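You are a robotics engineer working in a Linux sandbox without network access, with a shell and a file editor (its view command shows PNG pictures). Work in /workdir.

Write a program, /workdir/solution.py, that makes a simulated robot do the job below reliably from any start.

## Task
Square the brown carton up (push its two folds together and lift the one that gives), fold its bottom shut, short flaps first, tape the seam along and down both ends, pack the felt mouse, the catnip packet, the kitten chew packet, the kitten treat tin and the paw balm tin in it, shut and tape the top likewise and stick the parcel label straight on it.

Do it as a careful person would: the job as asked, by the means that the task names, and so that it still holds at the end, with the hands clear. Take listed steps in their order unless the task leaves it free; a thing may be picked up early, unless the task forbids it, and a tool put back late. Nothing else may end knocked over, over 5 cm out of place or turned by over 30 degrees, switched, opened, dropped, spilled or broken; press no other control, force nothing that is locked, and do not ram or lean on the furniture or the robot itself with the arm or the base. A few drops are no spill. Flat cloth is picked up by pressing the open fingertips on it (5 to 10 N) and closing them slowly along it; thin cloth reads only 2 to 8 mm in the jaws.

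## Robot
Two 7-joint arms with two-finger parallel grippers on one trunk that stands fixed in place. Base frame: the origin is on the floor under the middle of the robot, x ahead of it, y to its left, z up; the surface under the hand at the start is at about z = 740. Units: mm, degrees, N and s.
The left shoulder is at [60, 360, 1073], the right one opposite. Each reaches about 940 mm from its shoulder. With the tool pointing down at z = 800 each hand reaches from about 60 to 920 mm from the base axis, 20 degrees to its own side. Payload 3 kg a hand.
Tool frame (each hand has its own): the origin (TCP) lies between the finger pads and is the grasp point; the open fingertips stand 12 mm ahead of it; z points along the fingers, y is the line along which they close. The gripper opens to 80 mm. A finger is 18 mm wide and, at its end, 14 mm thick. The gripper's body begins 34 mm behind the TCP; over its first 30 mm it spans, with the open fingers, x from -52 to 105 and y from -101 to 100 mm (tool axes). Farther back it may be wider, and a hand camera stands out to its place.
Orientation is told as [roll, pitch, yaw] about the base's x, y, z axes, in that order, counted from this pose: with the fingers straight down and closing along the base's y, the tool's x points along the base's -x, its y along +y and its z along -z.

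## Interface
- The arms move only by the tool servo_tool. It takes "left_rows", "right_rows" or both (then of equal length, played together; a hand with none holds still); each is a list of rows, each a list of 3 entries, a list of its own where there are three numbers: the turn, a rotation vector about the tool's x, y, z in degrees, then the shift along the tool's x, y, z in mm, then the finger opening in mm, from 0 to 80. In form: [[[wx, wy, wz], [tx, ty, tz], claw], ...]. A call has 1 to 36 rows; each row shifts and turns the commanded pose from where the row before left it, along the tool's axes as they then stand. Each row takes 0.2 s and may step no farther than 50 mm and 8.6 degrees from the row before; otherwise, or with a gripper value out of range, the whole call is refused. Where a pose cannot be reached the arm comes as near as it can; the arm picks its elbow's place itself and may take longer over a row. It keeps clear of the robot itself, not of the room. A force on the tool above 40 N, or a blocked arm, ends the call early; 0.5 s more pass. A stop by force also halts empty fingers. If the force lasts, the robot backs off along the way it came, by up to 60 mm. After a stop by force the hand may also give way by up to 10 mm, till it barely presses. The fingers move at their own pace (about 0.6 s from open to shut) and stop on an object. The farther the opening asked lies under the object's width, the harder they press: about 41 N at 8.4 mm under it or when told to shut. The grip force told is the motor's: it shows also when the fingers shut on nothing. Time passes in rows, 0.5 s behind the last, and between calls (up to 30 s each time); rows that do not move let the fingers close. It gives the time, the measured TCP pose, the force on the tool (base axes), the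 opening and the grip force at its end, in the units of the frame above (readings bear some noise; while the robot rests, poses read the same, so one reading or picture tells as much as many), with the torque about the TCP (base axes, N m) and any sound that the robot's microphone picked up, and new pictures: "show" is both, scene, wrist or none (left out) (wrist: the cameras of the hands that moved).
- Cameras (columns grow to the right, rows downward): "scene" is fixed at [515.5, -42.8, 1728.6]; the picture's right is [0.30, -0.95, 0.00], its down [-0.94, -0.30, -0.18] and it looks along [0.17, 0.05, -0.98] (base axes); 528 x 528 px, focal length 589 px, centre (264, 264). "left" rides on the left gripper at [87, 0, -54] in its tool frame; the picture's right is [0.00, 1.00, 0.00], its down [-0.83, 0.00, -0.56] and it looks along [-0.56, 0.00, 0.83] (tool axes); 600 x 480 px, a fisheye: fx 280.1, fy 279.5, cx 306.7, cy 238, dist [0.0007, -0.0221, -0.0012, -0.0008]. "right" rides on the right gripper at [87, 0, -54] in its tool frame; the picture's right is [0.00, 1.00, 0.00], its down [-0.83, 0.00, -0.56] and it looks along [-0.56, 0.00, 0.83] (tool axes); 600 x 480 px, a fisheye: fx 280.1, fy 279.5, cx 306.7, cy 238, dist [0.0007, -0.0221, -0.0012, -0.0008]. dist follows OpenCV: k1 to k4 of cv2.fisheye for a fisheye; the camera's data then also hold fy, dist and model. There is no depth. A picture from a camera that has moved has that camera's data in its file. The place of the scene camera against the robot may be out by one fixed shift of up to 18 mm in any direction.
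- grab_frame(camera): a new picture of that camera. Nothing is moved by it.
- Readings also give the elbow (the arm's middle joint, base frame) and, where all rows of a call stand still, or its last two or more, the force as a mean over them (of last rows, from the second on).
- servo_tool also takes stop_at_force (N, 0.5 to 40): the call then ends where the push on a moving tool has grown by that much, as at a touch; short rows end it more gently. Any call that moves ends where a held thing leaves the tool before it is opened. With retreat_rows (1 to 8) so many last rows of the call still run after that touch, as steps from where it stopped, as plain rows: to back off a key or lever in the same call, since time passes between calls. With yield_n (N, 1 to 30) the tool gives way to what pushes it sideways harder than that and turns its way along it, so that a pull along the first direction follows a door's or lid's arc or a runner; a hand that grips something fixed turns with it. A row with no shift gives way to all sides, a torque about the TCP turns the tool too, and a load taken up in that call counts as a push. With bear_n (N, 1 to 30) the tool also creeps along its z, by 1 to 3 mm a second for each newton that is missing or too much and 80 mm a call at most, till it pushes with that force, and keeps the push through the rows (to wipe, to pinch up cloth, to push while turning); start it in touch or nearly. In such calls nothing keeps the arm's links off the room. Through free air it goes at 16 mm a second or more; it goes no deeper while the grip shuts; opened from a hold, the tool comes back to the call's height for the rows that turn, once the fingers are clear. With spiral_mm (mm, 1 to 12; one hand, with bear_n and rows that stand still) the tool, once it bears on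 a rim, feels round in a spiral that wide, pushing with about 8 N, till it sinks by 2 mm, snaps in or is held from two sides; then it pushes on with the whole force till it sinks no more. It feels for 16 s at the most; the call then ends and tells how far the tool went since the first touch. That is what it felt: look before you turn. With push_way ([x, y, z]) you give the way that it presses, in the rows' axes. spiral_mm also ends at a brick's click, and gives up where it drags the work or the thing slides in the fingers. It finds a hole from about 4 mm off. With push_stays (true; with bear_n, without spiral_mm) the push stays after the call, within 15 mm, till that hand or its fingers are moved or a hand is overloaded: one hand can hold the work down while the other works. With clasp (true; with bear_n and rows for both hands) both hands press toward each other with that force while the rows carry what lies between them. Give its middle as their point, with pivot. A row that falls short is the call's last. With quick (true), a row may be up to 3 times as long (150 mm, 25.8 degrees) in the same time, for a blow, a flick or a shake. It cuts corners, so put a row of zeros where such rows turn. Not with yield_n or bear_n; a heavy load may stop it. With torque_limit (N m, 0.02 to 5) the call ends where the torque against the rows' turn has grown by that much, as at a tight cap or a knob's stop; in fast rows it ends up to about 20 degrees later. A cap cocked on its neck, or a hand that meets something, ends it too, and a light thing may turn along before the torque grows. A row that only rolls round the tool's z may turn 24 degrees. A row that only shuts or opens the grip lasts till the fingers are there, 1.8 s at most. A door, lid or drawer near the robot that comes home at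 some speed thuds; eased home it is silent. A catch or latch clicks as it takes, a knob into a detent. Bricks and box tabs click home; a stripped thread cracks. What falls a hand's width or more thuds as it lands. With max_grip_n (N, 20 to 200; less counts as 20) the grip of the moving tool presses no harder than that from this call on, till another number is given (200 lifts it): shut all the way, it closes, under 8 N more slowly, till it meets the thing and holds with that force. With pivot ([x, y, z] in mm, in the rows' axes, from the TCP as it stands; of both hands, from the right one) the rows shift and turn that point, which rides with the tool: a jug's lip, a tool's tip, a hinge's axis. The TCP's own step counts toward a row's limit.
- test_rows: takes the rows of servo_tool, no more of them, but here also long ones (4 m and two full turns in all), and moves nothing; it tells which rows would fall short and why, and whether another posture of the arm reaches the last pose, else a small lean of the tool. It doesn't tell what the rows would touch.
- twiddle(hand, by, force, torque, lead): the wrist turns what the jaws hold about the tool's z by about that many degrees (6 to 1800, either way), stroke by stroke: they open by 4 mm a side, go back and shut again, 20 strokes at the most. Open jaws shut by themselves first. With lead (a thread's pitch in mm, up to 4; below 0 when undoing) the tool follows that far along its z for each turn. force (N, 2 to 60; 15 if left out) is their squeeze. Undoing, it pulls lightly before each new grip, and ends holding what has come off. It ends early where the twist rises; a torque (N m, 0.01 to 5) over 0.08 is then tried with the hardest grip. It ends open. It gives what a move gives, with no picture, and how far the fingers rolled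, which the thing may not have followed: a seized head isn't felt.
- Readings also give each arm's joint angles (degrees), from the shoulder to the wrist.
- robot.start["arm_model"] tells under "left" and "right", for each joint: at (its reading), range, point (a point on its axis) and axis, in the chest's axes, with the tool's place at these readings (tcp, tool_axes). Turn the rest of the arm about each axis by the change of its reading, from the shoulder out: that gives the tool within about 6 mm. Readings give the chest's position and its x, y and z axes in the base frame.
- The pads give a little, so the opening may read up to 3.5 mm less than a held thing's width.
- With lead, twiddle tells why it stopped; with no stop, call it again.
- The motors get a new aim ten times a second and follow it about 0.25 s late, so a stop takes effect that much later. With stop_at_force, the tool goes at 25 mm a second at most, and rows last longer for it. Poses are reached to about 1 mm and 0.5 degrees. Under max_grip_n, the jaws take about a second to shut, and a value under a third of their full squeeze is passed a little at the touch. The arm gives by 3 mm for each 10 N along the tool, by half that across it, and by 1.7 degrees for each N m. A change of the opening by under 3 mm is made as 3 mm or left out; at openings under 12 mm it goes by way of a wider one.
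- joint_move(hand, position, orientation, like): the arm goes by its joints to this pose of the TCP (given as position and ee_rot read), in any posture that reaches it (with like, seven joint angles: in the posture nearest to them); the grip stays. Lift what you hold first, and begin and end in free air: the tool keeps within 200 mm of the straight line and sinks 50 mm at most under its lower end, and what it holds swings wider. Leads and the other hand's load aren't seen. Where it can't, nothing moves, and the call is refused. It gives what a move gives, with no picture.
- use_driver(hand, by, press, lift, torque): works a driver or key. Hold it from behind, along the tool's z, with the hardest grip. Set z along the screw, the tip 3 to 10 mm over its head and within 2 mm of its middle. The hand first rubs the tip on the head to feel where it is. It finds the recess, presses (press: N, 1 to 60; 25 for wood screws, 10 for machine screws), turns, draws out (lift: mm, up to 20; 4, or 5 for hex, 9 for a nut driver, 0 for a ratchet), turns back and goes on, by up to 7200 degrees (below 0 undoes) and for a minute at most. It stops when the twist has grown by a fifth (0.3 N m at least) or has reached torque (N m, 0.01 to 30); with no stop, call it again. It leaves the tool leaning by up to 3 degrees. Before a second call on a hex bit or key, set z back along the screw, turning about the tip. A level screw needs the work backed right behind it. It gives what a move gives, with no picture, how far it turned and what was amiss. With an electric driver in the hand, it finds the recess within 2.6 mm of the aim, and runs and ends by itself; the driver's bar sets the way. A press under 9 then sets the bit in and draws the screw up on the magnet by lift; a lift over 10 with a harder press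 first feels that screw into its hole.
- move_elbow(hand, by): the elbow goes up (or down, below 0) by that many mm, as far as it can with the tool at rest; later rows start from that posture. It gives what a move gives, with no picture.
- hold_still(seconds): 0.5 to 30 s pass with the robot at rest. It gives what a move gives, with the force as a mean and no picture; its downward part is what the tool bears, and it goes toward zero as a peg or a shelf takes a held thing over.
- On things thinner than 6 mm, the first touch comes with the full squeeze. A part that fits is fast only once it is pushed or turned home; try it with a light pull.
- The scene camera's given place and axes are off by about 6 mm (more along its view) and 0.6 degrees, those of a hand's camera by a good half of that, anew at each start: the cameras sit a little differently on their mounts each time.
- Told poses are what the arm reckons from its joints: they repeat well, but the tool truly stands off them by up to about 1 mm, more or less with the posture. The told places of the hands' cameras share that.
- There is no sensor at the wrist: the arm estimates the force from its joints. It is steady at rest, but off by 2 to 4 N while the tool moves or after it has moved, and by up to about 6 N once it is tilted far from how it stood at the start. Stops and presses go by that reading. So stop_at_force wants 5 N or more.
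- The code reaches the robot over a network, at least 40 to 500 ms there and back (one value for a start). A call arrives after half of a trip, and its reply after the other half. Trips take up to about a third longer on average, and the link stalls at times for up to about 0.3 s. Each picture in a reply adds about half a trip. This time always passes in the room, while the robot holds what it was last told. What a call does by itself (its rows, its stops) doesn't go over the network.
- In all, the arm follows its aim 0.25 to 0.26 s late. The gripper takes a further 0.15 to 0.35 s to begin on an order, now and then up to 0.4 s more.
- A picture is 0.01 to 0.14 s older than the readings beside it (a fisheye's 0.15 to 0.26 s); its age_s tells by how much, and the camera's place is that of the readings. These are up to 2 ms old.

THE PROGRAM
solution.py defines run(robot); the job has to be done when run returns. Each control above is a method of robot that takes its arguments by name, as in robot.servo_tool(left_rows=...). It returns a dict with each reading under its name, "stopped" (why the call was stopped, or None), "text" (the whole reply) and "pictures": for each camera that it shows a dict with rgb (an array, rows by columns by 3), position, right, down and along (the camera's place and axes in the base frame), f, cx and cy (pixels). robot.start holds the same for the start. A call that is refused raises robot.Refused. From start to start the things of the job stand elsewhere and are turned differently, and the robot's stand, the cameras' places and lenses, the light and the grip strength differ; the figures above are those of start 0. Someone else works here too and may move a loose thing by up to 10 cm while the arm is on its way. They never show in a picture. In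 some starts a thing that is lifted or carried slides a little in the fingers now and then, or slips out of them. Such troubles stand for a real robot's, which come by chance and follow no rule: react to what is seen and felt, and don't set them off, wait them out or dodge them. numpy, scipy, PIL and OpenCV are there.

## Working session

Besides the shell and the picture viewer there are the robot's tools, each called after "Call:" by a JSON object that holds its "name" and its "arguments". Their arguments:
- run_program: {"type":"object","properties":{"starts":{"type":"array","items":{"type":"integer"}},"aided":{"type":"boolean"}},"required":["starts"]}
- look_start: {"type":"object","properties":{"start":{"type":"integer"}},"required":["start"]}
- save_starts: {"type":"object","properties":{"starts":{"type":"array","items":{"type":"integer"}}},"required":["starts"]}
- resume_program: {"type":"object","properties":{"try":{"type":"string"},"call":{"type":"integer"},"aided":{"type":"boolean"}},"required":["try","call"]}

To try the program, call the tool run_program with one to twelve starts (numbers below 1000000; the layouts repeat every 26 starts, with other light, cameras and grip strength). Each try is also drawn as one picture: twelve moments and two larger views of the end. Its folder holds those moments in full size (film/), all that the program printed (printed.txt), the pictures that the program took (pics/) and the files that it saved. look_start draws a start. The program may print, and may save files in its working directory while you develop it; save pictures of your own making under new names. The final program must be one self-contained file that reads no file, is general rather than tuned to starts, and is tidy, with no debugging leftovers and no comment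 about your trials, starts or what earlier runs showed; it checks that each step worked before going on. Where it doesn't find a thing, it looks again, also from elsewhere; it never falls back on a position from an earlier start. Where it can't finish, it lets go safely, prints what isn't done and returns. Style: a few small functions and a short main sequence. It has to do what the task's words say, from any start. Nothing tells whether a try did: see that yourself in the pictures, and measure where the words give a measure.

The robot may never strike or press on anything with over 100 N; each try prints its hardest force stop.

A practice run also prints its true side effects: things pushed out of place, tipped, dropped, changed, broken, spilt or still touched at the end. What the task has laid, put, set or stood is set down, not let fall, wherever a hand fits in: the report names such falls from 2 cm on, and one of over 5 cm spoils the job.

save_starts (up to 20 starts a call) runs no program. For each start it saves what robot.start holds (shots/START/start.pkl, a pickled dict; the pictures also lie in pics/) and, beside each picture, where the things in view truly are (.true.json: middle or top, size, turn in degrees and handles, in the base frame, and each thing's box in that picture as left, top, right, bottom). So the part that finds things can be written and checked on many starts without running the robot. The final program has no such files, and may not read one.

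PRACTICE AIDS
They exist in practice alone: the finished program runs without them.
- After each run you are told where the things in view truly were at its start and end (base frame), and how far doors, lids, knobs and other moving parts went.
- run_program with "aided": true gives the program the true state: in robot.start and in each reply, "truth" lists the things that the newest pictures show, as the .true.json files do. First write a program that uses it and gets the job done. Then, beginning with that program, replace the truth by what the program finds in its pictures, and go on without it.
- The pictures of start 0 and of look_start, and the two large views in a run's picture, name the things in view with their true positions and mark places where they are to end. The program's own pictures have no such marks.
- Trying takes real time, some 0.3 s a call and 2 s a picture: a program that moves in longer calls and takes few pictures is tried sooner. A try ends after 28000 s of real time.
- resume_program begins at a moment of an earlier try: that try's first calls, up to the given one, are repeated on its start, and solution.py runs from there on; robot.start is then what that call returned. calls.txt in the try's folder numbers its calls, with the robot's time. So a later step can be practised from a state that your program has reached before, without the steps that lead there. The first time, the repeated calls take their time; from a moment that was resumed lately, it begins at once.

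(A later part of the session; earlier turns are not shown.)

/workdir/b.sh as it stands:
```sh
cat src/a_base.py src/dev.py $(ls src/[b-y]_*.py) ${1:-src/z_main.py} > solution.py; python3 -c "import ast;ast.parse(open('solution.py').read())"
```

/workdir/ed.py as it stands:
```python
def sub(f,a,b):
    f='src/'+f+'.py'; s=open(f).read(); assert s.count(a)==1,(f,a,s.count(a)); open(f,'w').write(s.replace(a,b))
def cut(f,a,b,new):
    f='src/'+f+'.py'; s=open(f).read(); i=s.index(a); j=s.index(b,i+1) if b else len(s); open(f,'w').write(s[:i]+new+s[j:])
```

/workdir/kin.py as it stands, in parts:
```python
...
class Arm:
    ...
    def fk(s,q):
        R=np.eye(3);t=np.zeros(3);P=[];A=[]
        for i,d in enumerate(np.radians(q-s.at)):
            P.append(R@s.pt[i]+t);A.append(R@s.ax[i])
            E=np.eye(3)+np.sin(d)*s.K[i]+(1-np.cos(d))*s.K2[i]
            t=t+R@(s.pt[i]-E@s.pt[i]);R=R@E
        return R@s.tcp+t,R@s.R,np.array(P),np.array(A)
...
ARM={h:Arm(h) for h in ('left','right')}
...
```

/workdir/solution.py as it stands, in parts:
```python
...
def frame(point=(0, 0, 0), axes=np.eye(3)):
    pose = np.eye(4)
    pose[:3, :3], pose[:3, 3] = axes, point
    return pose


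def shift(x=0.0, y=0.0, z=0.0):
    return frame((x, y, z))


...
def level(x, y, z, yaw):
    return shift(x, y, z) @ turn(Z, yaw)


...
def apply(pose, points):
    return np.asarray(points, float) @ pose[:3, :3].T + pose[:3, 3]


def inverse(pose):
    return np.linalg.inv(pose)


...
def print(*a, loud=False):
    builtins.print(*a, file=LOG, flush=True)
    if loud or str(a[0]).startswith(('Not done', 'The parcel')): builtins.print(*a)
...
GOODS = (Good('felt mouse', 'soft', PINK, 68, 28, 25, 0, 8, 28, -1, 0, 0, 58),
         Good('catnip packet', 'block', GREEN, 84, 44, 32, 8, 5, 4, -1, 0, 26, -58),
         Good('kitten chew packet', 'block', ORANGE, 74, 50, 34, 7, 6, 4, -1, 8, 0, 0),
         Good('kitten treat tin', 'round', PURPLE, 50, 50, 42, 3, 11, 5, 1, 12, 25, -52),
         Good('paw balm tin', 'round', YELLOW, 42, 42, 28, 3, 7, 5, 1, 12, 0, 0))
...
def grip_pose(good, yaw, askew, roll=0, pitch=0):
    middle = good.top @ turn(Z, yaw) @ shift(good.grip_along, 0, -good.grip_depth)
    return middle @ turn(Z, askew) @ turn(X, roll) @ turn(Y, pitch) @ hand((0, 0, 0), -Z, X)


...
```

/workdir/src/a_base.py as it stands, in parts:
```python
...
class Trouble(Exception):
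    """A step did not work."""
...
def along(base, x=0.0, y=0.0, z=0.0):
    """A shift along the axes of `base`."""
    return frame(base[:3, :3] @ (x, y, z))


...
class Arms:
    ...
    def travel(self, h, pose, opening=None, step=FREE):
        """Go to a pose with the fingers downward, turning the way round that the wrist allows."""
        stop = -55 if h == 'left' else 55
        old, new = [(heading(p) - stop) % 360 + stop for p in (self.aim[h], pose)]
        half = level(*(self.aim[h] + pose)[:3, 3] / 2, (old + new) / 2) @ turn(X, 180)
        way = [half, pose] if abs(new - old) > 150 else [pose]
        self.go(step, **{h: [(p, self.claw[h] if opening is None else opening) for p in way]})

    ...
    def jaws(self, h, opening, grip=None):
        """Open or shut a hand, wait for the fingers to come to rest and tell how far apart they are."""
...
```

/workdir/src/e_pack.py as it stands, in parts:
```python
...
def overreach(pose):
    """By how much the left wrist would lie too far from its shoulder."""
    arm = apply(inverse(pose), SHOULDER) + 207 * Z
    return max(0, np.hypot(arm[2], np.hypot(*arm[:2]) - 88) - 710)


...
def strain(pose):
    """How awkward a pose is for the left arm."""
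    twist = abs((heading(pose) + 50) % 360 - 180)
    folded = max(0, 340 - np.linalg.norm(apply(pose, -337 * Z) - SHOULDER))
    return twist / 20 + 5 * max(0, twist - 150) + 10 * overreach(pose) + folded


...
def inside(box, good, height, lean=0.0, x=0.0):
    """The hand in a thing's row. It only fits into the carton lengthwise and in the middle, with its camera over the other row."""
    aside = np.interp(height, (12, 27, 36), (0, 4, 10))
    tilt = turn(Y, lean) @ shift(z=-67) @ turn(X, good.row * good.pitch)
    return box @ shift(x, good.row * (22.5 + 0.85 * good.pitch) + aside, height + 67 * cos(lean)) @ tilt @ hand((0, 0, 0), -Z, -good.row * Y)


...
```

```bash
cd /workdir && awk '/STEP.*paw balm/{f=1} f' runs/100_start70/log.txt | head -40 | cut -c1-220; echo ======; awk '/FAILED #345/{f=1} f' runs/100_start69/log.txt | head -36 | cut -c1-220
```

```text
STEP #324 t=650 pack the paw balm tin
SEE 41 #329 t=656 paw balm tin [756.  215.1 -71.6] q0.17 err [0.  0.1] (0, 756, 215, -72, 0.17, 0.8) (1, 755, 213, 12, 0.13, 0.8) 
   choice [255   0   0  12] 9 [756.  215.1 778. ] 28
SEE 42 #333 t=662 paw balm tin [757.9 214.1   0.1] q0.23 err [ 1.9 -0.9] (0, 758, 214, 0, 0.23, 0.7) (0, 757, 214, -71, 0.22, 0.7) 
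   choice [120   0   0  12] 9 [757.9 214.1 778. ] 28
   grip 41.5 17.1
   #342 NOTE heard: thud
   #342 NOTE stopped in row 8 (left hand): the held thing left the tool; the commanded pose is now the measured one
FAILED #342 t=680 stopped in row 8 (left hand): the held thing left the tool; the commanded pose is now the  | move:148 < pick:1273 < pack:1339
end #342 t=680 l[742.9 239.9 983.3] F[-0.9 -2.6 -0.1] w37 q[  5  26   4  97  10  50 -58] r[ 639.7 -480.2 1080.2] F[ 0.  -0.6 -1.2] w0 q[  -2    7  -10  108    2   65 -103]
SEE 43 #345 t=680 failed None q0.00 err  
While trying to pack the paw balm tin: stopped in row 8 (left hand): the held thing left the tool; the commanded pose is now the measured one.
STEP #351 t=691 pack the paw balm tin
   #353 tight left [ 32  34  12  82 -19  70 119] travel
SEE 44 #354 t=698 carton [ 588.9 -117.1  -21.1   -2.7   -1.7   -2.2    0.1  -29.6] q0.21 err [-1.1  1.4 -1.1 -0.8] bb90 bt-30 ft-1 lt-1 rt0 
   packed felt[ 76.  -0. -72.] y-99 t175 catnip[-79. -33. -69.] y-109 t0 chew[  7. -40. -70.] y-110 t4 treat[-83.  38. -64.] y28 t0 balm[266. 253. -71.] y-175 t88
   in box paw balm tin 0
SEE 45 #357 t=704 carton [ 591.3 -117.9  -20.4   -1.8   -1.6   -1.8   -2.6  -29.7] q0.20 err [ 1.3  0.6 -0.4  0.1] bb90 bt-30 fb90 ft-1 lt-1 rt0 
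   packed felt[ 74.  -1. -72.] y-99 t175 catnip[-82. -32. -69.] y-109 t0 chew[  4. -40. -70.] y-110 t4 treat[-85.  39. -64.] y28 t0 balm[266. 250. -71.] y-175 t88
   in box paw balm tin 0
SEE 46 #362 t=709 paw balm tin [936.6  14.5 -35.6] q0.13 err [ 8.6 -8.5] (0, 937, 14, -36, 0.13, 0.5) (1, 929, 21, 79, 0.12, 0.6) tilt 88
   choice [ 30   0  -7 -42] 21 [936.6  14.5 768. ] 28
SEE 47 #366 t=720 paw balm tin [ 927.6   21.  -170.8] q0.19 err [-0.4 -2. ] (1, 928, 21, -171, 0.19, 0.6) (1, 939, 24, -166, 0.14, 0.4) tilt 88
   choice [180 -10 -20 -40] 6 [927.6  21.  782. ] 42
SEE 48 #368 t=723 paw balm tin [ 928.3   21.4 -169.4] q0.18 err [ 0.3 -1.6] (1, 928, 21, -169, 0.18, 0.6) (1, 928, 21, -169, 0.18, 0.6) tilt 88
   choice [180 -10 -20 -40] 6 [928.3  21.4 782. ] 42
   #370 tight left [  13   93   31   25  -42   23 -139] pick
   #371 NOTE left hand out of reach, approached as far as the arm can: row 1 (row 1: the arm is stretched; short by 10.0 mm and 0.0 degrees)
FAILED #371 t=729 a pose was out of reach | move:148 < pick:1264 < pack:1339
end #371 t=729 l[901.1  32.5 806.3] F[ 0.1 -2.2  0.1] w55 q[  13   93   30   25  -42   22 -139] r[ 640.2 -480.1 1079.2] F[-0.8 -2.4 -1.4] w14 q[  -3    8   -9  108    1   65 -103]
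SEE 49 #374 t=729 failed None q0.00 err  
While trying to pack the paw balm tin: a pose was out of reach.
STEP #379 t=742 pack the paw balm tin
   #381 tight left [ 35  35   9  82 -18  70 119] travel
SEE 50 #382 t=750 carton [ 589.1 -117.1  -20.7   -2.7   -1.7   -1.8    0.7  -30. ] q0.21 err [-0.9  1.4 -0.7 -0.8] bb90 bt-30 ft-1 lt-1 rt0 
   packed felt[ 76.  -1. -72.] y-99 t175 catnip[-80. -32. -69.] y-109 t0 chew[  7. -40. -70.] y-110 t4 treat[-83.  38. -64.] y28 t0 balm[267. 251. -71.] y-175 t88
   in box paw balm tin 0
SEE 51 #385 t=756 carton [ 590.9 -118.7  -20.7   -2.    -2.    -2.3   -3.4  -29. ] q0.19 err [ 0.9 -0.2 -0.7 -0.1] bb90 bt-30 fb90 ft-1 lt-1 rt0 
   packed felt[ 74.  -0. -72.] y-99 t175 catnip[-82. -31. -69.] y-109 t0 chew[  4. -39. -70.] y-110 t4 treat[-85.  39. -64.] y28 t0 balm[265. 252. -71.] y-175 t88
   in box paw balm tin 0
======
FAILED #345 t=657 stopped in row 10 (left hand): the held thing left the tool; the commanded pose is now the | move:148 < go:153 < travel:163 < put_in:1288 < pack:1341
end #345 t=657 l[686.3  40.6 983.3] F[-0.2 -0.1  0.6] w37 q[ 39  28 -12  97  -3  46  40] r[ 639.7 -480.6 1080.3] F[ 0.4  1.  -0.5] w0 q[  -3    7   -9  108    2   65 -103]
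SEE 44 #348 t=657 failed None q0.00 err  
While trying to pack the paw balm tin: stopped in row 10 (left hand): the held thing left the tool; the commanded pose is now the measured one.
STEP #354 t=669 pack the paw balm tin
   #356 tight left [ 33  35  12  81 -19  70 119] travel
SEE 45 #357 t=675 carton [ 588.1 -120.6  -22.1   -1.6   -2.1   -1.9    0.1  -28.9] q0.22 err [ 0.5  1.8 -0.1  0.5] bb90 bt-29 ft-1 lt-1 rb89 rt0 
   packed felt[ 79.   2. -72.] y-107 t175 catnip[-83. -17. -69.] y-117 t0 chew[  5. -44. -70.] y-112 t4 treat[-76.  59. -60.] y-29 t89
   in box paw balm tin 0
SEE 46 #360 t=681 carton [ 586.  -122.4  -22.    -2.1   -1.1   -2.    -2.5  -27.7] q0.18 err [-1.6 -0.   0.   0. ] bb90 bt-29 fb90 ft-1 lb89 lt-1 rb89 rt0 
   packed felt[ 80.   4. -72.] y-107 t175 catnip[-82. -14. -70.] y-117 t0 chew[  6. -41. -70.] y-112 t4 treat[-75.  62. -60.] y-29 t89
   in box paw balm tin 0
SEE 47 #365 t=687 paw balm tin [697.6  75.7  -6.8] q0.20 err [-0.4  2.7] (1, 698, 76, -7, 0.2, 1.0) (0, 698, 81, 76, 0.17, 0.8) tilt 88
   choice [ 0 30 10 12] 8 [697.6  75.7 782. ] 42
SEE 48 #369 t=695 paw balm tin [696.9  72.6  -7.4] q0.19 err [-1.1 -0.4] (1, 697, 73, -7, 0.19, 0.8) (1, 698, 73, -5, 0.18, 0.8) tilt 88
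   choice [ 0 10 -5 28] 9 [696.9  72.6 782. ] 42
   grip 27.6 20.5
   #377 NOTE left hand out of reach, approached as far as the arm can: row 4 (row 4: the arm is stretched; short by 10.0 mm and 0.0 degrees)
FAILED #377 t=710 a pose was out of reach | move:148 < pick:1272 < pack:1339
end #377 t=710 l[715.3  74.6 800.4] F[0.2 1.7 2.6] w28 q[  16   82   15   24    0   99 -158] r[ 640.  -480.1 1080.3] F[ 0.3  0.3 -0.3] w14 q[  -4    7   -8  108    1   65 -102]
SEE 49 #380 t=710 failed None q0.00 err  
While trying to pack the paw balm tin: a pose was out of reach.
   #384 NOTE left hand out of reach, approached as far as the arm can: row 7 (row 7: the arm is stretched; short by 5.0 mm and 0.0 degrees)
   #387 NOTE left hand out of reach, approached as far as the arm can: row 1 (row 1: the arm is stretched; short by 9.0 mm and 0.0 degrees)
STEP #388 t=726 pack the paw balm tin
   #390 tight left [ 34  35  11  82 -18  70 118] travel
SEE 50 #391 t=733 carton [ 588.4 -120.5  -22.1   -1.8   -2.2   -2.3   -0.   -28.7] q0.21 err [ 0.9  1.9 -0.1  0.3] bb90 bt-29 ft-1 lt-1 rb89 rt0 
   packed felt[ 79.   1. -72.] y-107 t175 catnip[-83. -17. -69.] y-117 t0 chew[  4. -44. -70.] y-112 t4 treat[-76.  59. -60.] y-29 t89
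   in box paw balm tin 0
SEE 51 #394 t=739 carton [ 586.7 -122.2  -21.8   -1.9   -0.8   -1.9   -2.1  -29.2] q0.18 err [-0.9  0.2  0.2  0.2] bb90 bt-29 fb90 ft-1 lb89 lt-1 rb89 rt0 
   packed felt[ 80.   3. -72.] y-107 t175 catnip[-82. -14. -69.] y-117 t0 chew[  5. -42. -70.] y-112 t4 treat[-75.  62. -60.] y-29 t89
   in box paw balm tin 4
SEE 52 #399 t=744 paw balm tin [709.   76.6   2.6] q0.20 err [-0.   2.6] (1, 709, 77, 3, 0.2, 1.0) (0, 708, 81, -90, 0.18, 0.8) tilt 88
   choice [ 0 10  0 12] 7 [709.   76.6 782. ] 42
SEE 53 #403 t=753 paw balm tin [708.1  74.5   2.6] q0.23 err [-0.9  0.5] (1, 708, 75, 2, 0.23, 0.8) (1, 708, 75, 3, 0.23, 0.8) tilt 88
   choice [ 0  0 -5 20] 7 [708.1  74.5 782. ] 42
```

```bash
cd /workdir && awk '/FAILED #270/{f=1} f' runs/100_start71/log.txt | grep -v "carton \[" | head -70 | cut -c1-200; cat kin.py | head -60
```

```text
FAILED #270 t=531 stopped in row 3 (left hand): the held thing left the tool; the commanded pose is now the  | move:148 < pick:1273 < pack:1339
end #270 t=531 l[771.  318.8 881.4] F[ 0.8 -0.4  2.4] w46 q[ -5  48  12  73 -10  70 -85] r[ 640.1 -479.7 1080.3] F[ 1.3 -0.9 -1.9] w0 q[  -3    7   -9  108    1   65 -103]
SEE 32 #273 t=531 failed None q0.00 err  
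While trying to pack the kitten chew packet: stopped in row 3 (left hand): the held thing left the tool; the commanded pose is now the measured one.
STEP #279 t=544 pack the kitten chew packet
   packed felt[ 69.  13. -72.] y-95 t175 catnip[-81. -29. -69.] y-110 t0
   in box kitten chew packet 4
   #284 tight left [ 48  33 -10  85  -2  65 111] travel
   packed felt[ 69.  13. -72.] y-95 t175 catnip[-80. -32. -69.] y-110 t0
   in box kitten chew packet 0
SEE 35 #290 t=563 kitten chew packet [754.7 315.   86.3] q0.23 err [0.7 0. ] (0, 839, 191, -39, 0.23, 0.6) (0, 755, 315, 86, 0.23, 0.5) 
   choice [ 0  0 10  0] 7 [754.7 315.  784. ] 34
SEE 36 #294 t=570 kitten chew packet [753.6 314.3  86.7] q0.29 err [-0.4 -0.7] (0, 754, 314, 87, 0.29, 0.6) (0, 753, 315, 87, 0.29, 0.6) 
   choice [ 0  0 10  0] 7 [753.6 314.3 784. ] 34
   grip 51.5 17.0
rest 776.0 #306 t=598 l[ 578.1 -141.5  774.9] F[-0.3 -0.8 -0.5] w51 q[ 28  54  18  85 -11  41 -64]
   packed felt[ 68.  13. -72.] y-95 t175 catnip[-81. -30. -69.] y-110 t0 chew[  2. -40. -70.] y-112 t4
   in box kitten chew packet 2976
STEP #313 t=605 pack the kitten treat tin
SEE 39 #318 t=612 kitten treat tin [838.2 191.3 -26.1] q0.22 err [ 2.2 -1.7] (0, 838, 191, -26, 0.22, 0.6) (0, 757, 214, -63, 0.15, 0.7) 
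   choice [150   0   0  12] 19 [838.2 191.3 792. ] 42
SEE 40 #322 t=618 kitten treat tin [835.9 192.9 -45. ] q0.21 err [-0.1 -0.1] (0, 836, 193, -45, 0.21, 0.6) (0, 836, 194, -26, 0.2, 0.5) 
   choice [180   0   0  12] 19 [835.9 192.9 792. ] 42
   grip 37.0 0.0
FAILED #327 t=626 the kitten treat tin is not well in the fingers | pick:1271 < pack:1339
end #327 t=626 l[832.7 195.3 780. ] F[ 0.4 -1.1  0.9] w37 q[  8  62   5  67   4  41 -38] r[ 639.9 -479.7 1080.1] F[ 0.   0.  -1.6] w14 q[  -4    7   -8  108    1   65 -102]
SEE 41 #330 t=626 failed None q0.00 err  
While trying to pack the kitten treat tin: the kitten treat tin is not well in the fingers.
STEP #335 t=639 pack the kitten treat tin
   #337 tight left [ 36  33   7  84 -16  68 119] travel
   packed felt[ 69.  10. -72.] y-95 t175 catnip[-80. -34. -69.] y-110 t0 chew[  3. -44. -70.] y-112 t4
   in box kitten treat tin 0
   packed felt[ 68.  13. -72.] y-95 t175 catnip[-81. -30. -70.] y-110 t0 chew[  2. -40. -70.] y-112 t4
   in box kitten treat tin 0
SEE 44 #346 t=657 kitten treat tin [818.9 251.7 -39.8] q0.23 err [ 0.9 -0.3] (0, 819, 252, -40, 0.23, 0.6) (0, 757, 214, -90, 0.16, 0.8) 
   choice [195   0   0  12] 11 [818.9 251.7 792. ] 42
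SEE 45 #350 t=662 kitten treat tin [817.7 252.9 -39.8] q0.23 err [-0.3  0.9] (0, 818, 253, -43, 0.23, 0.6) (0, 818, 253, -40, 0.23, 0.6) 
   choice [195   0   0  12] 10 [817.7 252.9 792. ] 42
   grip 50.0 21.9
   #356 NOTE stopped in row 4 (left hand): the held thing left the tool; the commanded pose is now the measured one
FAILED #356 t=674 stopped in row 4 (left hand): the held thing left the tool; the commanded pose is now the  | move:148 < pick:1272 < pack:1339
end #356 t=674 l[808.  258.  819.9] F[ 1.6 -0.7 -0.4] w45 q[ -8  52  18  84 -17  36 -10] r[ 638.8 -480.5 1079.2] F[ 1.5 -1.1 -1.8] w14 q[  -5    7   -7  108    1   65 -102]
SEE 46 #359 t=674 failed None q0.00 err  
While trying to pack the kitten treat tin: stopped in row 4 (left hand): the held thing left the tool; the commanded pose is now the measured one.
STEP #364 t=685 pack the kitten treat tin
   #366 tight left [ 35  33   8  84 -16  69 119] travel
   packed felt[ 69.   9. -72.] y-95 t175 catnip[-80. -34. -69.] y-110 t0 chew[  3. -45. -70.] y-112 t4
   in box kitten treat tin 0
   packed felt[ 68.  14. -72.] y-95 t175 catnip[-81. -29. -69.] y-110 t0 chew[  2. -39. -70.] y-112 t4
   in box kitten treat tin 0
SEE 49 #375 t=704 kitten treat tin [814.8 253.7 -40. ] q0.24 err [ 1.8 -1.3] (0, 815, 254, -40, 0.24, 0.6) (0, 756, 215, -63, 0.15, 0.7) 
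   choice [210   0   0  12] 12 [814.8 253.7 792. ] 42
SEE 50 #379 t=708 kitten treat tin [814.  254.7   0. ] q0.26 err [ 1.  -0.3] (0, 814, 255, 0, 0.26, 0.6) (0, 814, 254, -40, 0.25, 0.5) 
   choice [165   0   0  12] 9 [814.  254.7 792. ] 42
   grip 49.1 22.1
   #385 NOTE stopped in row 4 (left hand): the held thing left the tool; the commanded pose is now the measured one
FAILED #385 t=719 stopped in row 4 (left hand): the held thing left the tool; the commanded pose is now the  | move:148 < pick:1272 < pack:1339
end #385 t=719 l[802.7 258.4 819.8] F[ 1.1  0.2 -0.7] w45 q[ -5  50  16  86 -17  34   2] r[ 639.8 -479.9 1079.3] F[ 0.9  0.3 -1.9] w14 q[  -6    8   -7  108    1   65 -103]
SEE 51 #388 t=719 failed None q0.00 err  
While trying to pack the kitten treat tin: stopped in row 4 (left hand): the held thing left the tool; the commanded pose is now the measured one.
STEP #393 t=731 pack the kitten treat tin
   #395 tight left [ 36  33   7  84 -16  69 119] travel
   packed felt[ 69.  11. -72.] y-95 t175 catnip[-81. -32. -69.] y-110 t0 chew[  3. -43. -70.] y-112 t4
   in box kitten treat tin 0
   packed felt[ 68.  13. -72.] y-95 t175 catnip[-81. -29. -69.] y-110 t0 chew[  2. -40. -70.] y-112 t4
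   in box kitten treat tin 0
SEE 54 #404 t=749 kitten treat tin [811.9 253.9 -42.1] q0.22 err [ 1.9 -1.1] (0, 812, 254, -42, 0.22, 0.6) (0, 757, 216, -90, 0.15, 0.8) 
   choice [210   0   0  12] 13 [811.9 253.9 792. ] 42
SEE 55 #408 t=754 kitten treat tin [812.  253.9 -42. ] q0.26 err [ 2.  -1.1] (0, 812, 254, -42, 0.26, 0.5) (0, 812, 254, 0, 0.25, 0.6) 
   choice [210   0   0  12] 13 [812.  253.9 792. ] 42
import numpy as np, pickle
from scipy.spatial.transform import Rotation as Rot
AM=pickle.load(open('/workdir/shots/0/start.pkl','rb'))['arm_model']
CH=np.array([0,0,1073.])
def skew(a): return np.array([[0,-a[2],a[1]],[a[2],0,-a[0]],[-a[1],a[0],0]])
class Arm:
    def __init__(s,h):
        m=AM[h]; s.at=np.array(m['at']); s.rng=np.array(m['range']); s.pt=np.array(m['point'])+CH; s.ax=np.array(m['axis']); s.ax/=np.linalg.norm(s.ax,axis=1)[:,None]
        s.tcp=np.array(m['tcp'])+CH; u,_,vt=np.linalg.svd(np.array(m['tool_axes']).T); s.R=u@vt; s.K=[skew(a) for a in s.ax]; s.K2=[k@k for k in s.K]
    def fk(s,q):
        R=np.eye(3);t=np.zeros(3);P=[];A=[]
        for i,d in enumerate(np.radians(q-s.at)):
            P.append(R@s.pt[i]+t);A.append(R@s.ax[i])
            E=np.eye(3)+np.sin(d)*s.K[i]+(1-np.cos(d))*s.K2[i]
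            t=t+R@(s.pt[i]-E@s.pt[i]);R=R@E
        return R@s.tcp+t,R@s.R,np.array(P),np.array(A)
    def ik(s,p,R,q0,it=60,centre=0.0):
        q=np.array(q0,float); mid=s.rng.mean(1); half=(s.rng[:,1]-s.rng[:,0])/2
        for k in range(it):
            a,B,P,A=s.fk(q); e=np.r_[(p-a)/300,Rot.from_matrix(R@B.T).as_rotvec()]
            if np.linalg.norm(e)<2e-4 and (centre==0 or k>it-10): break
            J=np.vstack([np.cross(A,a-P).T/300,A.T]); Ji=J.T@np.linalg.inv(J@J.T+1e-4*np.eye(6))
            dq=Ji@e
            if centre and k<it-10: dq+=(np.eye(7)-Ji@J)@(-centre*((q-mid)/half)**5)
            dq=np.degrees(dq); dq*=min(1,15/(np.abs(dq).max()+1e-9)); q=np.clip(q+dq,s.rng[:,0],s.rng[:,1])
        a,B,P,A=s.fk(q)
        return q,np.linalg.norm(p-a)+300*Rot.from_matrix(R@B.T).magnitude()
    def margin(s,q): return min((q-s.rng[:,0]).min(),(s.rng[:,1]-q).min())
ARM={h:Arm(h) for h in ('left','right')}
if __name__=='__main__':
    print(ARM['left'].fk(np.array([11.2, 46.9, 11.5, 100.0, -14.8, 34.7, -58.5]))[:2]); print(ARM['right'].fk(np.array([3.2, 38.7, 0.7, 112.5, -1.1, 28.5, -85.3]))[:2])
```

```bash
cd /workdir && cat > k40.py <<'E'
from kin import *
import solution as S
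A=ARM['left']
for q in ([13,93,30,25,-42,22,-139],[16,82,15,24,0,99,-158]):
    p,R,P,Ax=A.fk(np.array(q,float)); T=S.frame(p,R)
    arm=S.apply(S.inverse(T),S.SHOULDER)+207*S.Z
    print(p.round(), np.hypot(arm[2],np.hypot(*arm[:2])-88), np.linalg.norm(P[5]-P[1]), P[1], np.linalg.norm(p-P[1]))
for q4 in (10,20,24,27,30,35,40,50):
    p,R,P,Ax=A.fk(np.array([0,60,0,q4,0,60,0.])); print(q4, np.linalg.norm(P[5]-P[1]))
g=S.GOODS[4]._replace(width=28,height=42,top=S.level(696.9,72.6,782,-7.4))
grip=S.grip_pose(g,0,10,-5,28)
for b in (0,20,40,130): 
    T=grip@S.shift(z=-b); arm=S.apply(S.inverse(T),S.SHOULDER)+207*S.Z; print(b,np.hypot(arm[2],np.hypot(*arm[:2])-88))
E
python3 k40.py; grep -h "FAILED.*held thing left" runs/0[89]*/log.txt runs/1*/log.txt -A1 | grep "^end" | cut -c1-60
```

```text
[898.  30. 800.] 718.1835904527223 719.3398614607473 [  60.  360. 1073.] 941.3990771068471
[712.  69. 797.] 719.2525477791389 719.2142580957826 [  60.  360. 1073.] 765.3750514128681
10 711.810105645529
20 718.1794097216977
24 719.2111308447023
27 719.4147820672922
30 719.1295513617166
35 717.5684624783584
40 714.6531139536908
50 704.7850483650583
0 707.5344699285506
20 713.8519817476902
40 720.6693260803696
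130 757.1476693745199
end #337 t=704 l[502.9 -77.6 931.2] F[-0.8  0.8  1.1] w50 q[
end #267 t=534 l[836.4 320.5 820. ] F[ 0.7 -0.3  1.4] w39 q[
end #325 t=634 l[761.  329.5 819.9] F[ 0.2  0.5 -0.1] w45 q[
end #353 t=682 l[670.2  89.7 983.9] F[-0.3  0.7  0.1] w46 q[
end #407 t=769 l[790.1 214.9 983.1] F[ 0.2  0.7 -0.7] w46 q[
end #526 t=943 l[927.4 323.  804.6] F[-0.5  0.9  0.5] w37 q[
end #370 t=672 l[744.8 242.4 983.5] F[-0.7 -1.7 -0.6] w36 q[
end #98 t=201 l[501.  -85.1 934.3] F[ 1.1 -0.1  2.1] w50 q[ 
end #447 t=846 l[534.1 297.1 839.5] F[-5.7 -1.1  5.4] w9 q[ 
end #218 t=911 l[769.8 209.3 861.3] F[-0.1  0.9  0.5] w22 q[
end #16 t=483 l[818.5 210.5 887.5] F[0.4 1.1 0.1] w45 q[  2 
end #88 t=598 l[836.5 319.6 814.7] F[0.7 0.7 0.1] w40 q[ -8 
end #146 t=690 l[835.6 319.4 814.7] F[ 0.6 -0.4 -0.6] w40 q[
end #209 t=801 l[759.4 320.7 813.6] F[-0.2  0.7  0. ] w46 q[
end #240 t=853 l[780.4 336.7 950. ] F[0.3 1.1 0.4] w45 q[  -
end #91 t=218 l[505.9 -93.3 933.6] F[-2.   0.   3.4] w50 q[ 
end #366 t=775 l[829.7 310.4 827.3] F[-2.1 -2.4 -0.3] w44 q[
end #396 t=834 l[790.6 331.1 983.5] F[ 0.  -0.8 -2.8] w44 q[
end #327 t=708 l[648.6  12.6 983.5] F[-1.9  1.5 -0.5] w37 q[
end #345 t=657 l[686.3  40.6 983.3] F[-0.2 -0.1  0.6] w37 q[
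end #342 t=680 l[742.9 239.9 983.3] F[-0.9 -2.6 -0.1] w37 q[
end #270 t=531 l[771.  318.8 881.4] F[ 0.8 -0.4  2.4] w46 q[
end #356 t=674 l[808.  258.  819.9] F[ 1.6 -0.7 -0.4] w45 q[
end #385 t=719 l[802.7 258.4 819.8] F[ 1.1  0.2 -0.7] w45 q[
```

View /workdir/runs/100_start70/film.png

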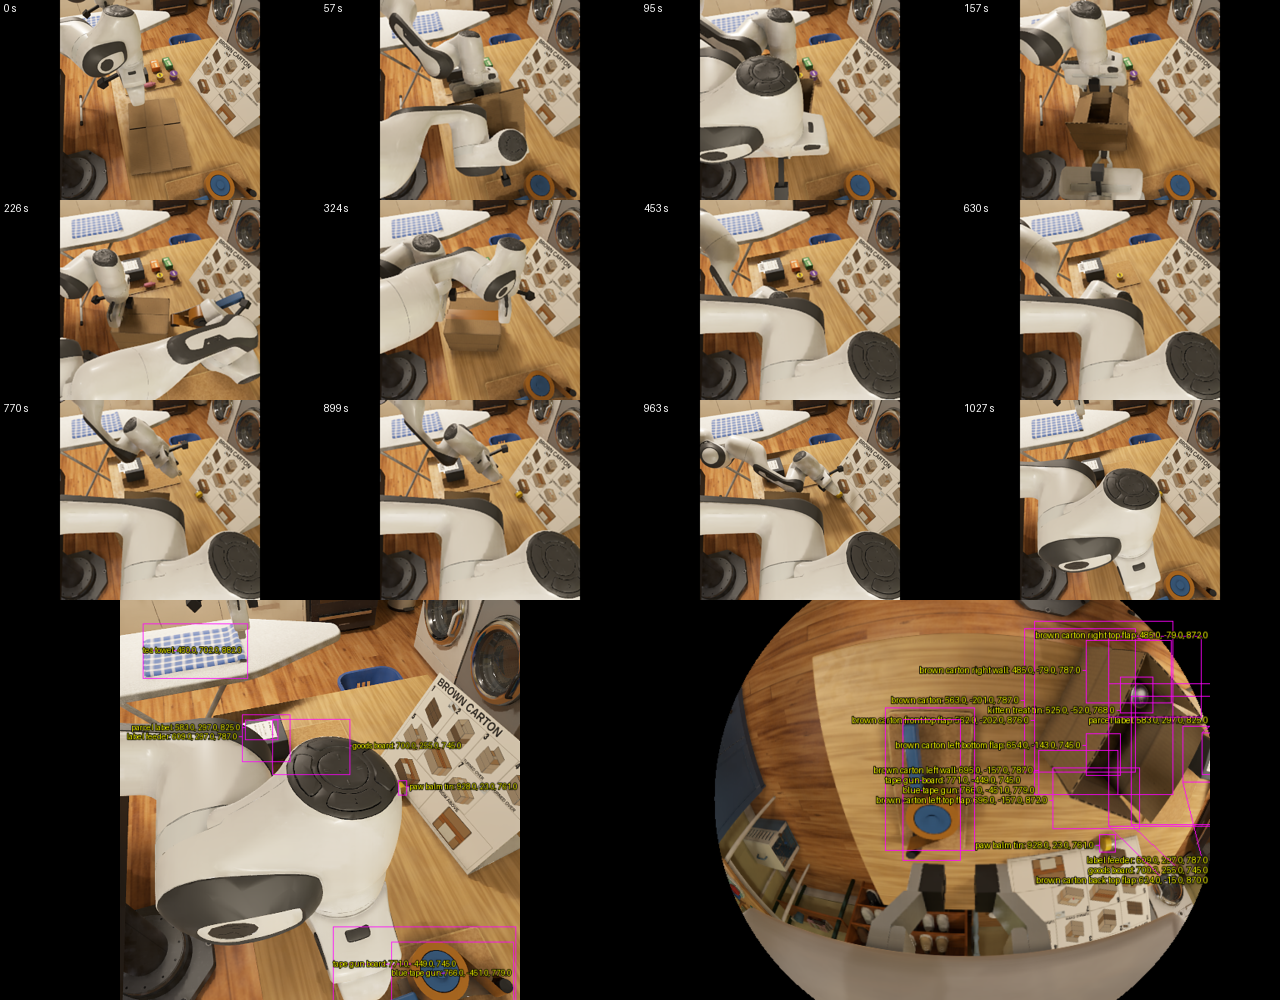

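```bash
cd /workdir && cp -r src old/src_100
cat > e1.py <<'E'
from ed import *
sub('e_pack',"+ 10 * overreach(pose) + folded","+ 10 * max(overreach(pose), overreach(pose @ shift(z=-45))) + folded")
E
python3 e1.py; cat rs.py; cat x_near.py
```

```text
#!/usr/bin/env python3
# rs.py run count [extra.py] -> solution.py that goes on from that step's checkpoint
import sys,base64,os
d=open('runs/%s/ck%s.pkl'%(sys.argv[1].replace('_','_start'),sys.argv[2]),'rb').read()
s=open('src/z_main.py').read()
s=s.replace("    while steps and insist","""    import base64; name, state, arms.camera_offset, arms.claw = pickle.loads(base64.b64decode(%r))
    vars(work).update(state)
    if 'carton' in state: work.carton = Carton(*state['carton'])
    if 'tube' in state: work.tube = Tube(*state['tube'])
    steps = steps[[n for n, _ in steps].index(name):][:%s]
    while steps and insist"""%(base64.b64encode(d),os.environ.get('N','99')))
if len(sys.argv)>3: s+='\n'+open(sys.argv[3]).read()
open('t_x.py','w').write(s); os.system('sh b.sh t_x.py')
real_put_in, done = put_in, set()
SPOTS = dict(zip([g.name for g in GOODS], ((20, 130, 50), (-20, 138, 80), (60, 123, 5), (0, 119, 0), (142, 40, 0))))
def put_in(arms, good, box):
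    if good.name in done: return real_put_in(arms, good, box)
    done.add(good.name); work = WORK[0]; x, y, yaw = SPOTS[good.name]
    new = good._replace(top=level(*apply(PLACE, (x, y, TABLE + good.height + 2)), yaw - 20))
    drag_carton(arms, work, shift(0, -110) @ PACKING_PLACE)
    rel = inverse(good.top) @ GRIP[0]
    grip = max((new.top @ turn(Z, a) @ rel for a in range(0, 360, 15 if good.shape == 'round' else 180)), key=lambda g: min(8, gap(apply(g, swept(60)), carton_blocks(work.carton.frame) + [feeder_model(*spot(work.label))[1][1]])) * 5 - strain(g))
    arms.travel('left', shift(z=220) @ grip); arms.go(20, left=grip @ shift(z=-130)); arms.move(10, feel=7, left=grip)
    arms.jaws('left', 70); arms.go(20, left=[grip @ shift(z=-130), shift(z=220) @ grip])
    drag_carton(arms, work, PACKING_PLACE)
    raise Trouble('test')
real_fail, real_choose, real_pack, WORK, GRIP = fail, choose_grip, pack, [0], [0]
def choose_grip(*a):
    r = real_choose(*a); GRIP[0] = r[0]; return r
def pack(good, arms, work):
    WORK[0] = work; real_pack(good, arms, work)
def fail(a, why):
    print('PLACED') if str(why) == 'test' else real_fail(a, why)
```

```bash
cd /workdir && cat > x_in.py <<'E'
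real_put_in, done = put_in, set()
DROPS = DROPS_HERE
def put_in(arms, good, box):
    if good.name in done or good.name not in DROPS: return real_put_in(arms, good, box)
    done.add(good.name)
    arms.travel('left', along(box, *DROPS[good.name]) @ inside(box, good, 150), step=25)
    arms.jaws('left', 70)
    raise Trouble('test')
real_fail = fail
def fail(a, why):
    print('DROPPED') if str(why) == 'test' else real_fail(a, why)
E
sed "s/DROPS_HERE/{'felt mouse': (0, 10), 'kitten treat tin': (0, 0)}/" x_in.py > x_t.py; N=6 python3 rs.py 098_64 184 x_t.py
```

```text
(no output)
```

Call:
{"name": "resume_program", "arguments": {"try": "098_start64", "call": 184, "aided": true}}

```text
start 64: the program ran to its end; ended at 917 s after 248 calls; force stops 0; side effects: gift treats was dropped, not set down; gift mouse was dropped, not set down; picture: runs/101_start64/film.png
truly, at the start (base frame, mm): brown carton middle [636.0, -48.0, 742.0], turned -108.0 degrees; felt mouse middle [661.0, 123.0, 762.0], turned 0.0 degrees; brown carton inside top [599.0, -36.0, 828.0], turned -108.0 degrees; catnip packet middle [836.0, 263.0, 766.0], turned -88.0 degrees; kitten chew packet middle [752.0, 265.0, 767.0], turned -93.0 degrees; kitten treat tin middle [836.0, 143.0, 771.0], turned -90.0 degrees; paw balm tin middle [756.0, 165.0, 764.0], turned -90.0 degrees; parcel label middle [583.0, 247.0, 825.0], turned -90.0 degrees; brown carton back top flap middle [668.0, -237.0, 752.0], turned to 0.0 degrees (shut 90.0, open 0.0); brown carton back wall middle [583.0, -209.0, 752.0], turned to 178.0 degrees (shut 90.0, open 0.0); brown carton right top flap middle [656.0, -260.0, 745.0], turned to -0.0 degrees (shut 90.0, open 0.0); brown carton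 right wall middle [575.0, -233.0, 745.0], turned to 2.0 degrees (shut 90.0, open 0.0); label feeder middle [609.0, 247.0, 787.0], turned -90.0 degrees; brown carton back bottom flap middle [499.0, -182.0, 752.0], turned to 0.0 degrees (shut 90.0, open 0.0); brown carton right bottom flap middle [495.0, -207.0, 745.0], turned to -0.0 degrees (shut 90.0, open 0.0); brown carton front top flap middle [721.0, -76.0, 742.0], turned to 0.0 degrees (shut 90.0, open 0.0)
truly, at the end (base frame, mm): brown carton middle [603.0, -219.0, 787.0], turned 161.0 degrees; parcel label middle [583.0, 247.0, 825.0], turned -90.0 degrees; brown carton front top flap middle [617.0, -178.0, 833.0], turned to 90.2 degrees (shut 90.0, open 0.0); label feeder middle [609.0, 247.0, 787.0], turned -90.0 degrees; brown carton left top flap middle [693.0, -159.0, 829.0], turned to 89.9 degrees (shut 90.0, open 0.0); blue tape gun middle [723.0, -497.0, 779.0], turned -6.0 degrees; brown carton right top flap middle [564.0, -112.0, 829.0], turned to 89.9 degrees (shut 90.0, open 0.0); tea towel middle [450.0, 652.0, 882.0], its own corners [[283.0, 765.0, 880.0], [285.0, 761.0, 882.0], [292.0, 762.0, 883.0], [296.0, 762.0, 886.0]], 27% lying open; brown carton back top flap middle [639.0, -93.0, 833.0], turned to 90.2 degrees (shut 90.0, open 0.0); tape gun board middle [729.0, -497.0, 745.0], turned -99.0 degrees; brown carton left wall middle [734.0, -171.0, 787.0], turned to 87.7 degrees (shut 90.0, open 0.0); goods board middle [700.0, 205.0, 745.0], turned -90.0 degrees; brown carton right wall middle [522.0, -99.0, 787.0], turned to 87.7 degrees (shut 90.0, open 0.0)
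truly, parts that move: brown carton back top flap turns from 90 (shut) to 0 (open) degrees: 0 at the start, -30.3 to 90.2 on the way, 90.2 at the end; brown carton back wall turns from 90 (shut) to 0 (open) degrees: 178 at the start, 92.2 to 178 on the way, 92.3 at the end; brown carton right top flap turns from 90 (shut) to 0 (open) degrees: -0 at the start, -0 to 90.5 on the way, 89.9 at the end; brown carton right wall turns from 90 (shut) to 0 (open) degrees: 2 at the start, 2 to 87.8 on the way, 87.7 at the end; brown carton back bottom flap turns from 90 (shut) to 0 (open) degrees: 0 at the start, 0 to 90.1 on the way, 90 at the end; brown carton right bottom flap turns from 90 (shut) to 0 (open) degrees: -0 at the start, -0 to 89.9 on the way, 89.7 at the end; brown carton front top flap turns from 90 (shut) to 0 (open) degrees: 0 at the start, -1.5 to 90.3 on the way, 90.2 at the end; brown carton left top flap turns from 90 (shut) to 0 (open) degrees: -0 at the start, -0 to 90.4 on the way, 89.9 at the end
The parcel is done.
```

```bash
cd /workdir && grep -E "STEP|DROPPED|FAILED|packed|in box|^rest|swept|NOTE" runs/101_*/log.txt | cut -c1-210
```

```text
STEP #0 t=404 pack the felt mouse
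   #18 NOTE heard: thud
DROPPED
STEP #24 t=453 pack the felt mouse
   packed felt[  2.  19. -78.] y-110 t11
   in box felt mouse 1188
STEP #28 t=460 pack the catnip packet
rest 781.9 #49 t=508 l[ 545.4 -126.8  791.8] F[1.9 0.3 1.2] w43 q[ 29  66  24  58 -11  84 -62]
swept #54 t=519 l[ 569.7 -133.9  777.4] F[ 0.3 -1.7  0.6] w80 q[ 29  53  19  85 -22  45 -54]
   packed felt[  3.  21. -78.] y-108 t0 catnip[-81. -30. -70.] y-110 t0
   in box catnip packet 2708
STEP #60 t=525 pack the kitten chew packet
rest 776.0 #81 t=571 l[ 574.8 -143.9  785.7] F[ 0.7 -1.7 -0.4] w50 q[ 26  54  22  85 -15  42 -61]
   packed felt[  4.  29. -75.] y-111 t4 catnip[-79. -31. -69.] y-110 t0 chew[  4. -39. -60.] y-111 t20
   in box kitten chew packet 3352
STEP #88 t=579 pack the kitten treat tin
   #106 NOTE heard: thud
DROPPED
STEP #111 t=624 pack the kitten treat tin
   packed felt[ 20.   4. -73.] y-157 t114 catnip[-79. -32. -69.] y-110 t0 chew[  4. -43. -55.] y-109 t30 treat[  7.  52. -64.] y-36 t89
   in box kitten treat tin 1192
STEP #115 t=631 pack the paw balm tin
rest 779.0 #135 t=672 l[592.2 -80.8 812.2] F[-1.  -2.2  0.5] w41 q[ 46  47  -5  87 -10  51 119]
rest 779.0 #140 t=685 l[589.8 -84.5 811.9] F[ 0.1 -1.3  1.1] w41 q[ 54  48 -14  88   0  50 113]
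   packed felt[ 22.   5. -74.] y-158 t114 catnip[-77. -31. -70.] y-111 t0 chew[  6. -42. -55.] y-110 t30 treat[  8.  54. -64.] y-38 t89 balm[ -1.  37. -27.] y42 t1
   in box paw balm tin 1336
STEP #147 t=693 shut and tape its top
   #229 NOTE heard: snap
```

```bash
cd /workdir && sed "s/DROPS_HERE/{'catnip packet': (0, 20), 'kitten chew packet': (20, 45)}/" x_in.py > x_t.py; N=6 python3 rs.py 098_64 184 x_t.py
```

```text
(no output)
```

Call:
{"name": "resume_program", "arguments": {"try": "098_start64", "call": 184, "aided": true}}

```text
start 64: the program ran to its end; ended at 947 s after 263 calls; force stops 0; side effects: gift chews was dropped, not set down; gift catnip was dropped, not set down; picture: runs/102_start64/film.png
truly, at the start (base frame, mm): brown carton middle [636.0, -48.0, 742.0], turned -108.0 degrees; felt mouse middle [661.0, 123.0, 762.0], turned 0.0 degrees; brown carton inside top [599.0, -36.0, 828.0], turned -108.0 degrees; catnip packet middle [836.0, 263.0, 766.0], turned -88.0 degrees; kitten chew packet middle [752.0, 265.0, 767.0], turned -93.0 degrees; kitten treat tin middle [836.0, 143.0, 771.0], turned -90.0 degrees; paw balm tin middle [756.0, 165.0, 764.0], turned -90.0 degrees; parcel label middle [583.0, 247.0, 825.0], turned -90.0 degrees; brown carton back top flap middle [668.0, -237.0, 752.0], turned to 0.0 degrees (shut 90.0, open 0.0); brown carton back wall middle [583.0, -209.0, 752.0], turned to 178.0 degrees (shut 90.0, open 0.0); brown carton right top flap middle [656.0, -260.0, 745.0], turned to -0.0 degrees (shut 90.0, open 0.0); brown carton right wall middle [575.0, -233.0, 745.0], turned to 2.0 degrees (shut 90.0, open 0.0); label feeder middle [609.0, 247.0, 787.0], turned -90.0 degrees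; brown carton back bottom flap middle [499.0, -182.0, 752.0], turned to 0.0 degrees (shut 90.0, open 0.0); brown carton right bottom flap middle [495.0, -207.0, 745.0], turned to -0.0 degrees (shut 90.0, open 0.0); brown carton front top flap middle [721.0, -76.0, 742.0], turned to 0.0 degrees (shut 90.0, open 0.0)
truly, at the end (base frame, mm): brown carton middle [601.0, -218.0, 787.0], turned 160.0 degrees; parcel label middle [583.0, 247.0, 825.0], turned -90.0 degrees; brown carton front top flap middle [616.0, -178.0, 833.0], turned to 90.2 degrees (shut 90.0, open 0.0); label feeder middle [609.0, 247.0, 787.0], turned -90.0 degrees; brown carton left top flap middle [691.0, -160.0, 829.0], turned to 90.0 degrees (shut 90.0, open 0.0); blue tape gun middle [722.0, -496.0, 779.0], turned -6.0 degrees; brown carton right top flap middle [563.0, -111.0, 829.0], turned to 90.0 degrees (shut 90.0, open 0.0); tea towel middle [450.0, 652.0, 882.0], its own corners [[283.0, 765.0, 880.0], [285.0, 761.0, 882.0], [292.0, 762.0, 883.0], [296.0, 762.0, 886.0]], 27% lying open; brown carton back top flap middle [639.0, -93.0, 833.0], turned to 90.2 degrees (shut 90.0, open 0.0); tape gun board middle [729.0, -497.0, 745.0], turned -99.0 degrees; brown carton left wall middle [733.0, -174.0, 787.0], turned to 87.7 degrees (shut 90.0, open 0.0); goods board middle [700.0, 205.0, 745.0], turned -90.0 degrees; brown carton right wall middle [522.0, -97.0, 787.0], turned to 87.7 degrees (shut 90.0, open 0.0)
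truly, parts that move: brown carton back top flap turns from 90 (shut) to 0 (open) degrees: 0 at the start, -30.3 to 90.3 on the way, 90.2 at the end; brown carton back wall turns from 90 (shut) to 0 (open) degrees: 178 at the start, 92.2 to 178 on the way, 92.3 at the end; brown carton right top flap turns from 90 (shut) to 0 (open) degrees: -0 at the start, -1.5 to 91 on the way, 90 at the end; brown carton right wall turns from 90 (shut) to 0 (open) degrees: 2 at the start, 2 to 87.8 on the way, 87.7 at the end; brown carton back bottom flap turns from 90 (shut) to 0 (open) degrees: 0 at the start, 0 to 90.1 on the way, 90 at the end; brown carton right bottom flap turns from 90 (shut) to 0 (open) degrees: -0 at the start, -0 to 89.9 on the way, 89.7 at the end; brown carton front top flap turns from 90 (shut) to 0 (open) degrees: 0 at the start, -1.5 to 90.3 on the way, 90.2 at the end; brown carton left top flap turns from 90 (shut) to 0 (open) degrees: -0 at the start, -1.5 to 90.5 on the way, 90 at the end
The parcel is done.
```

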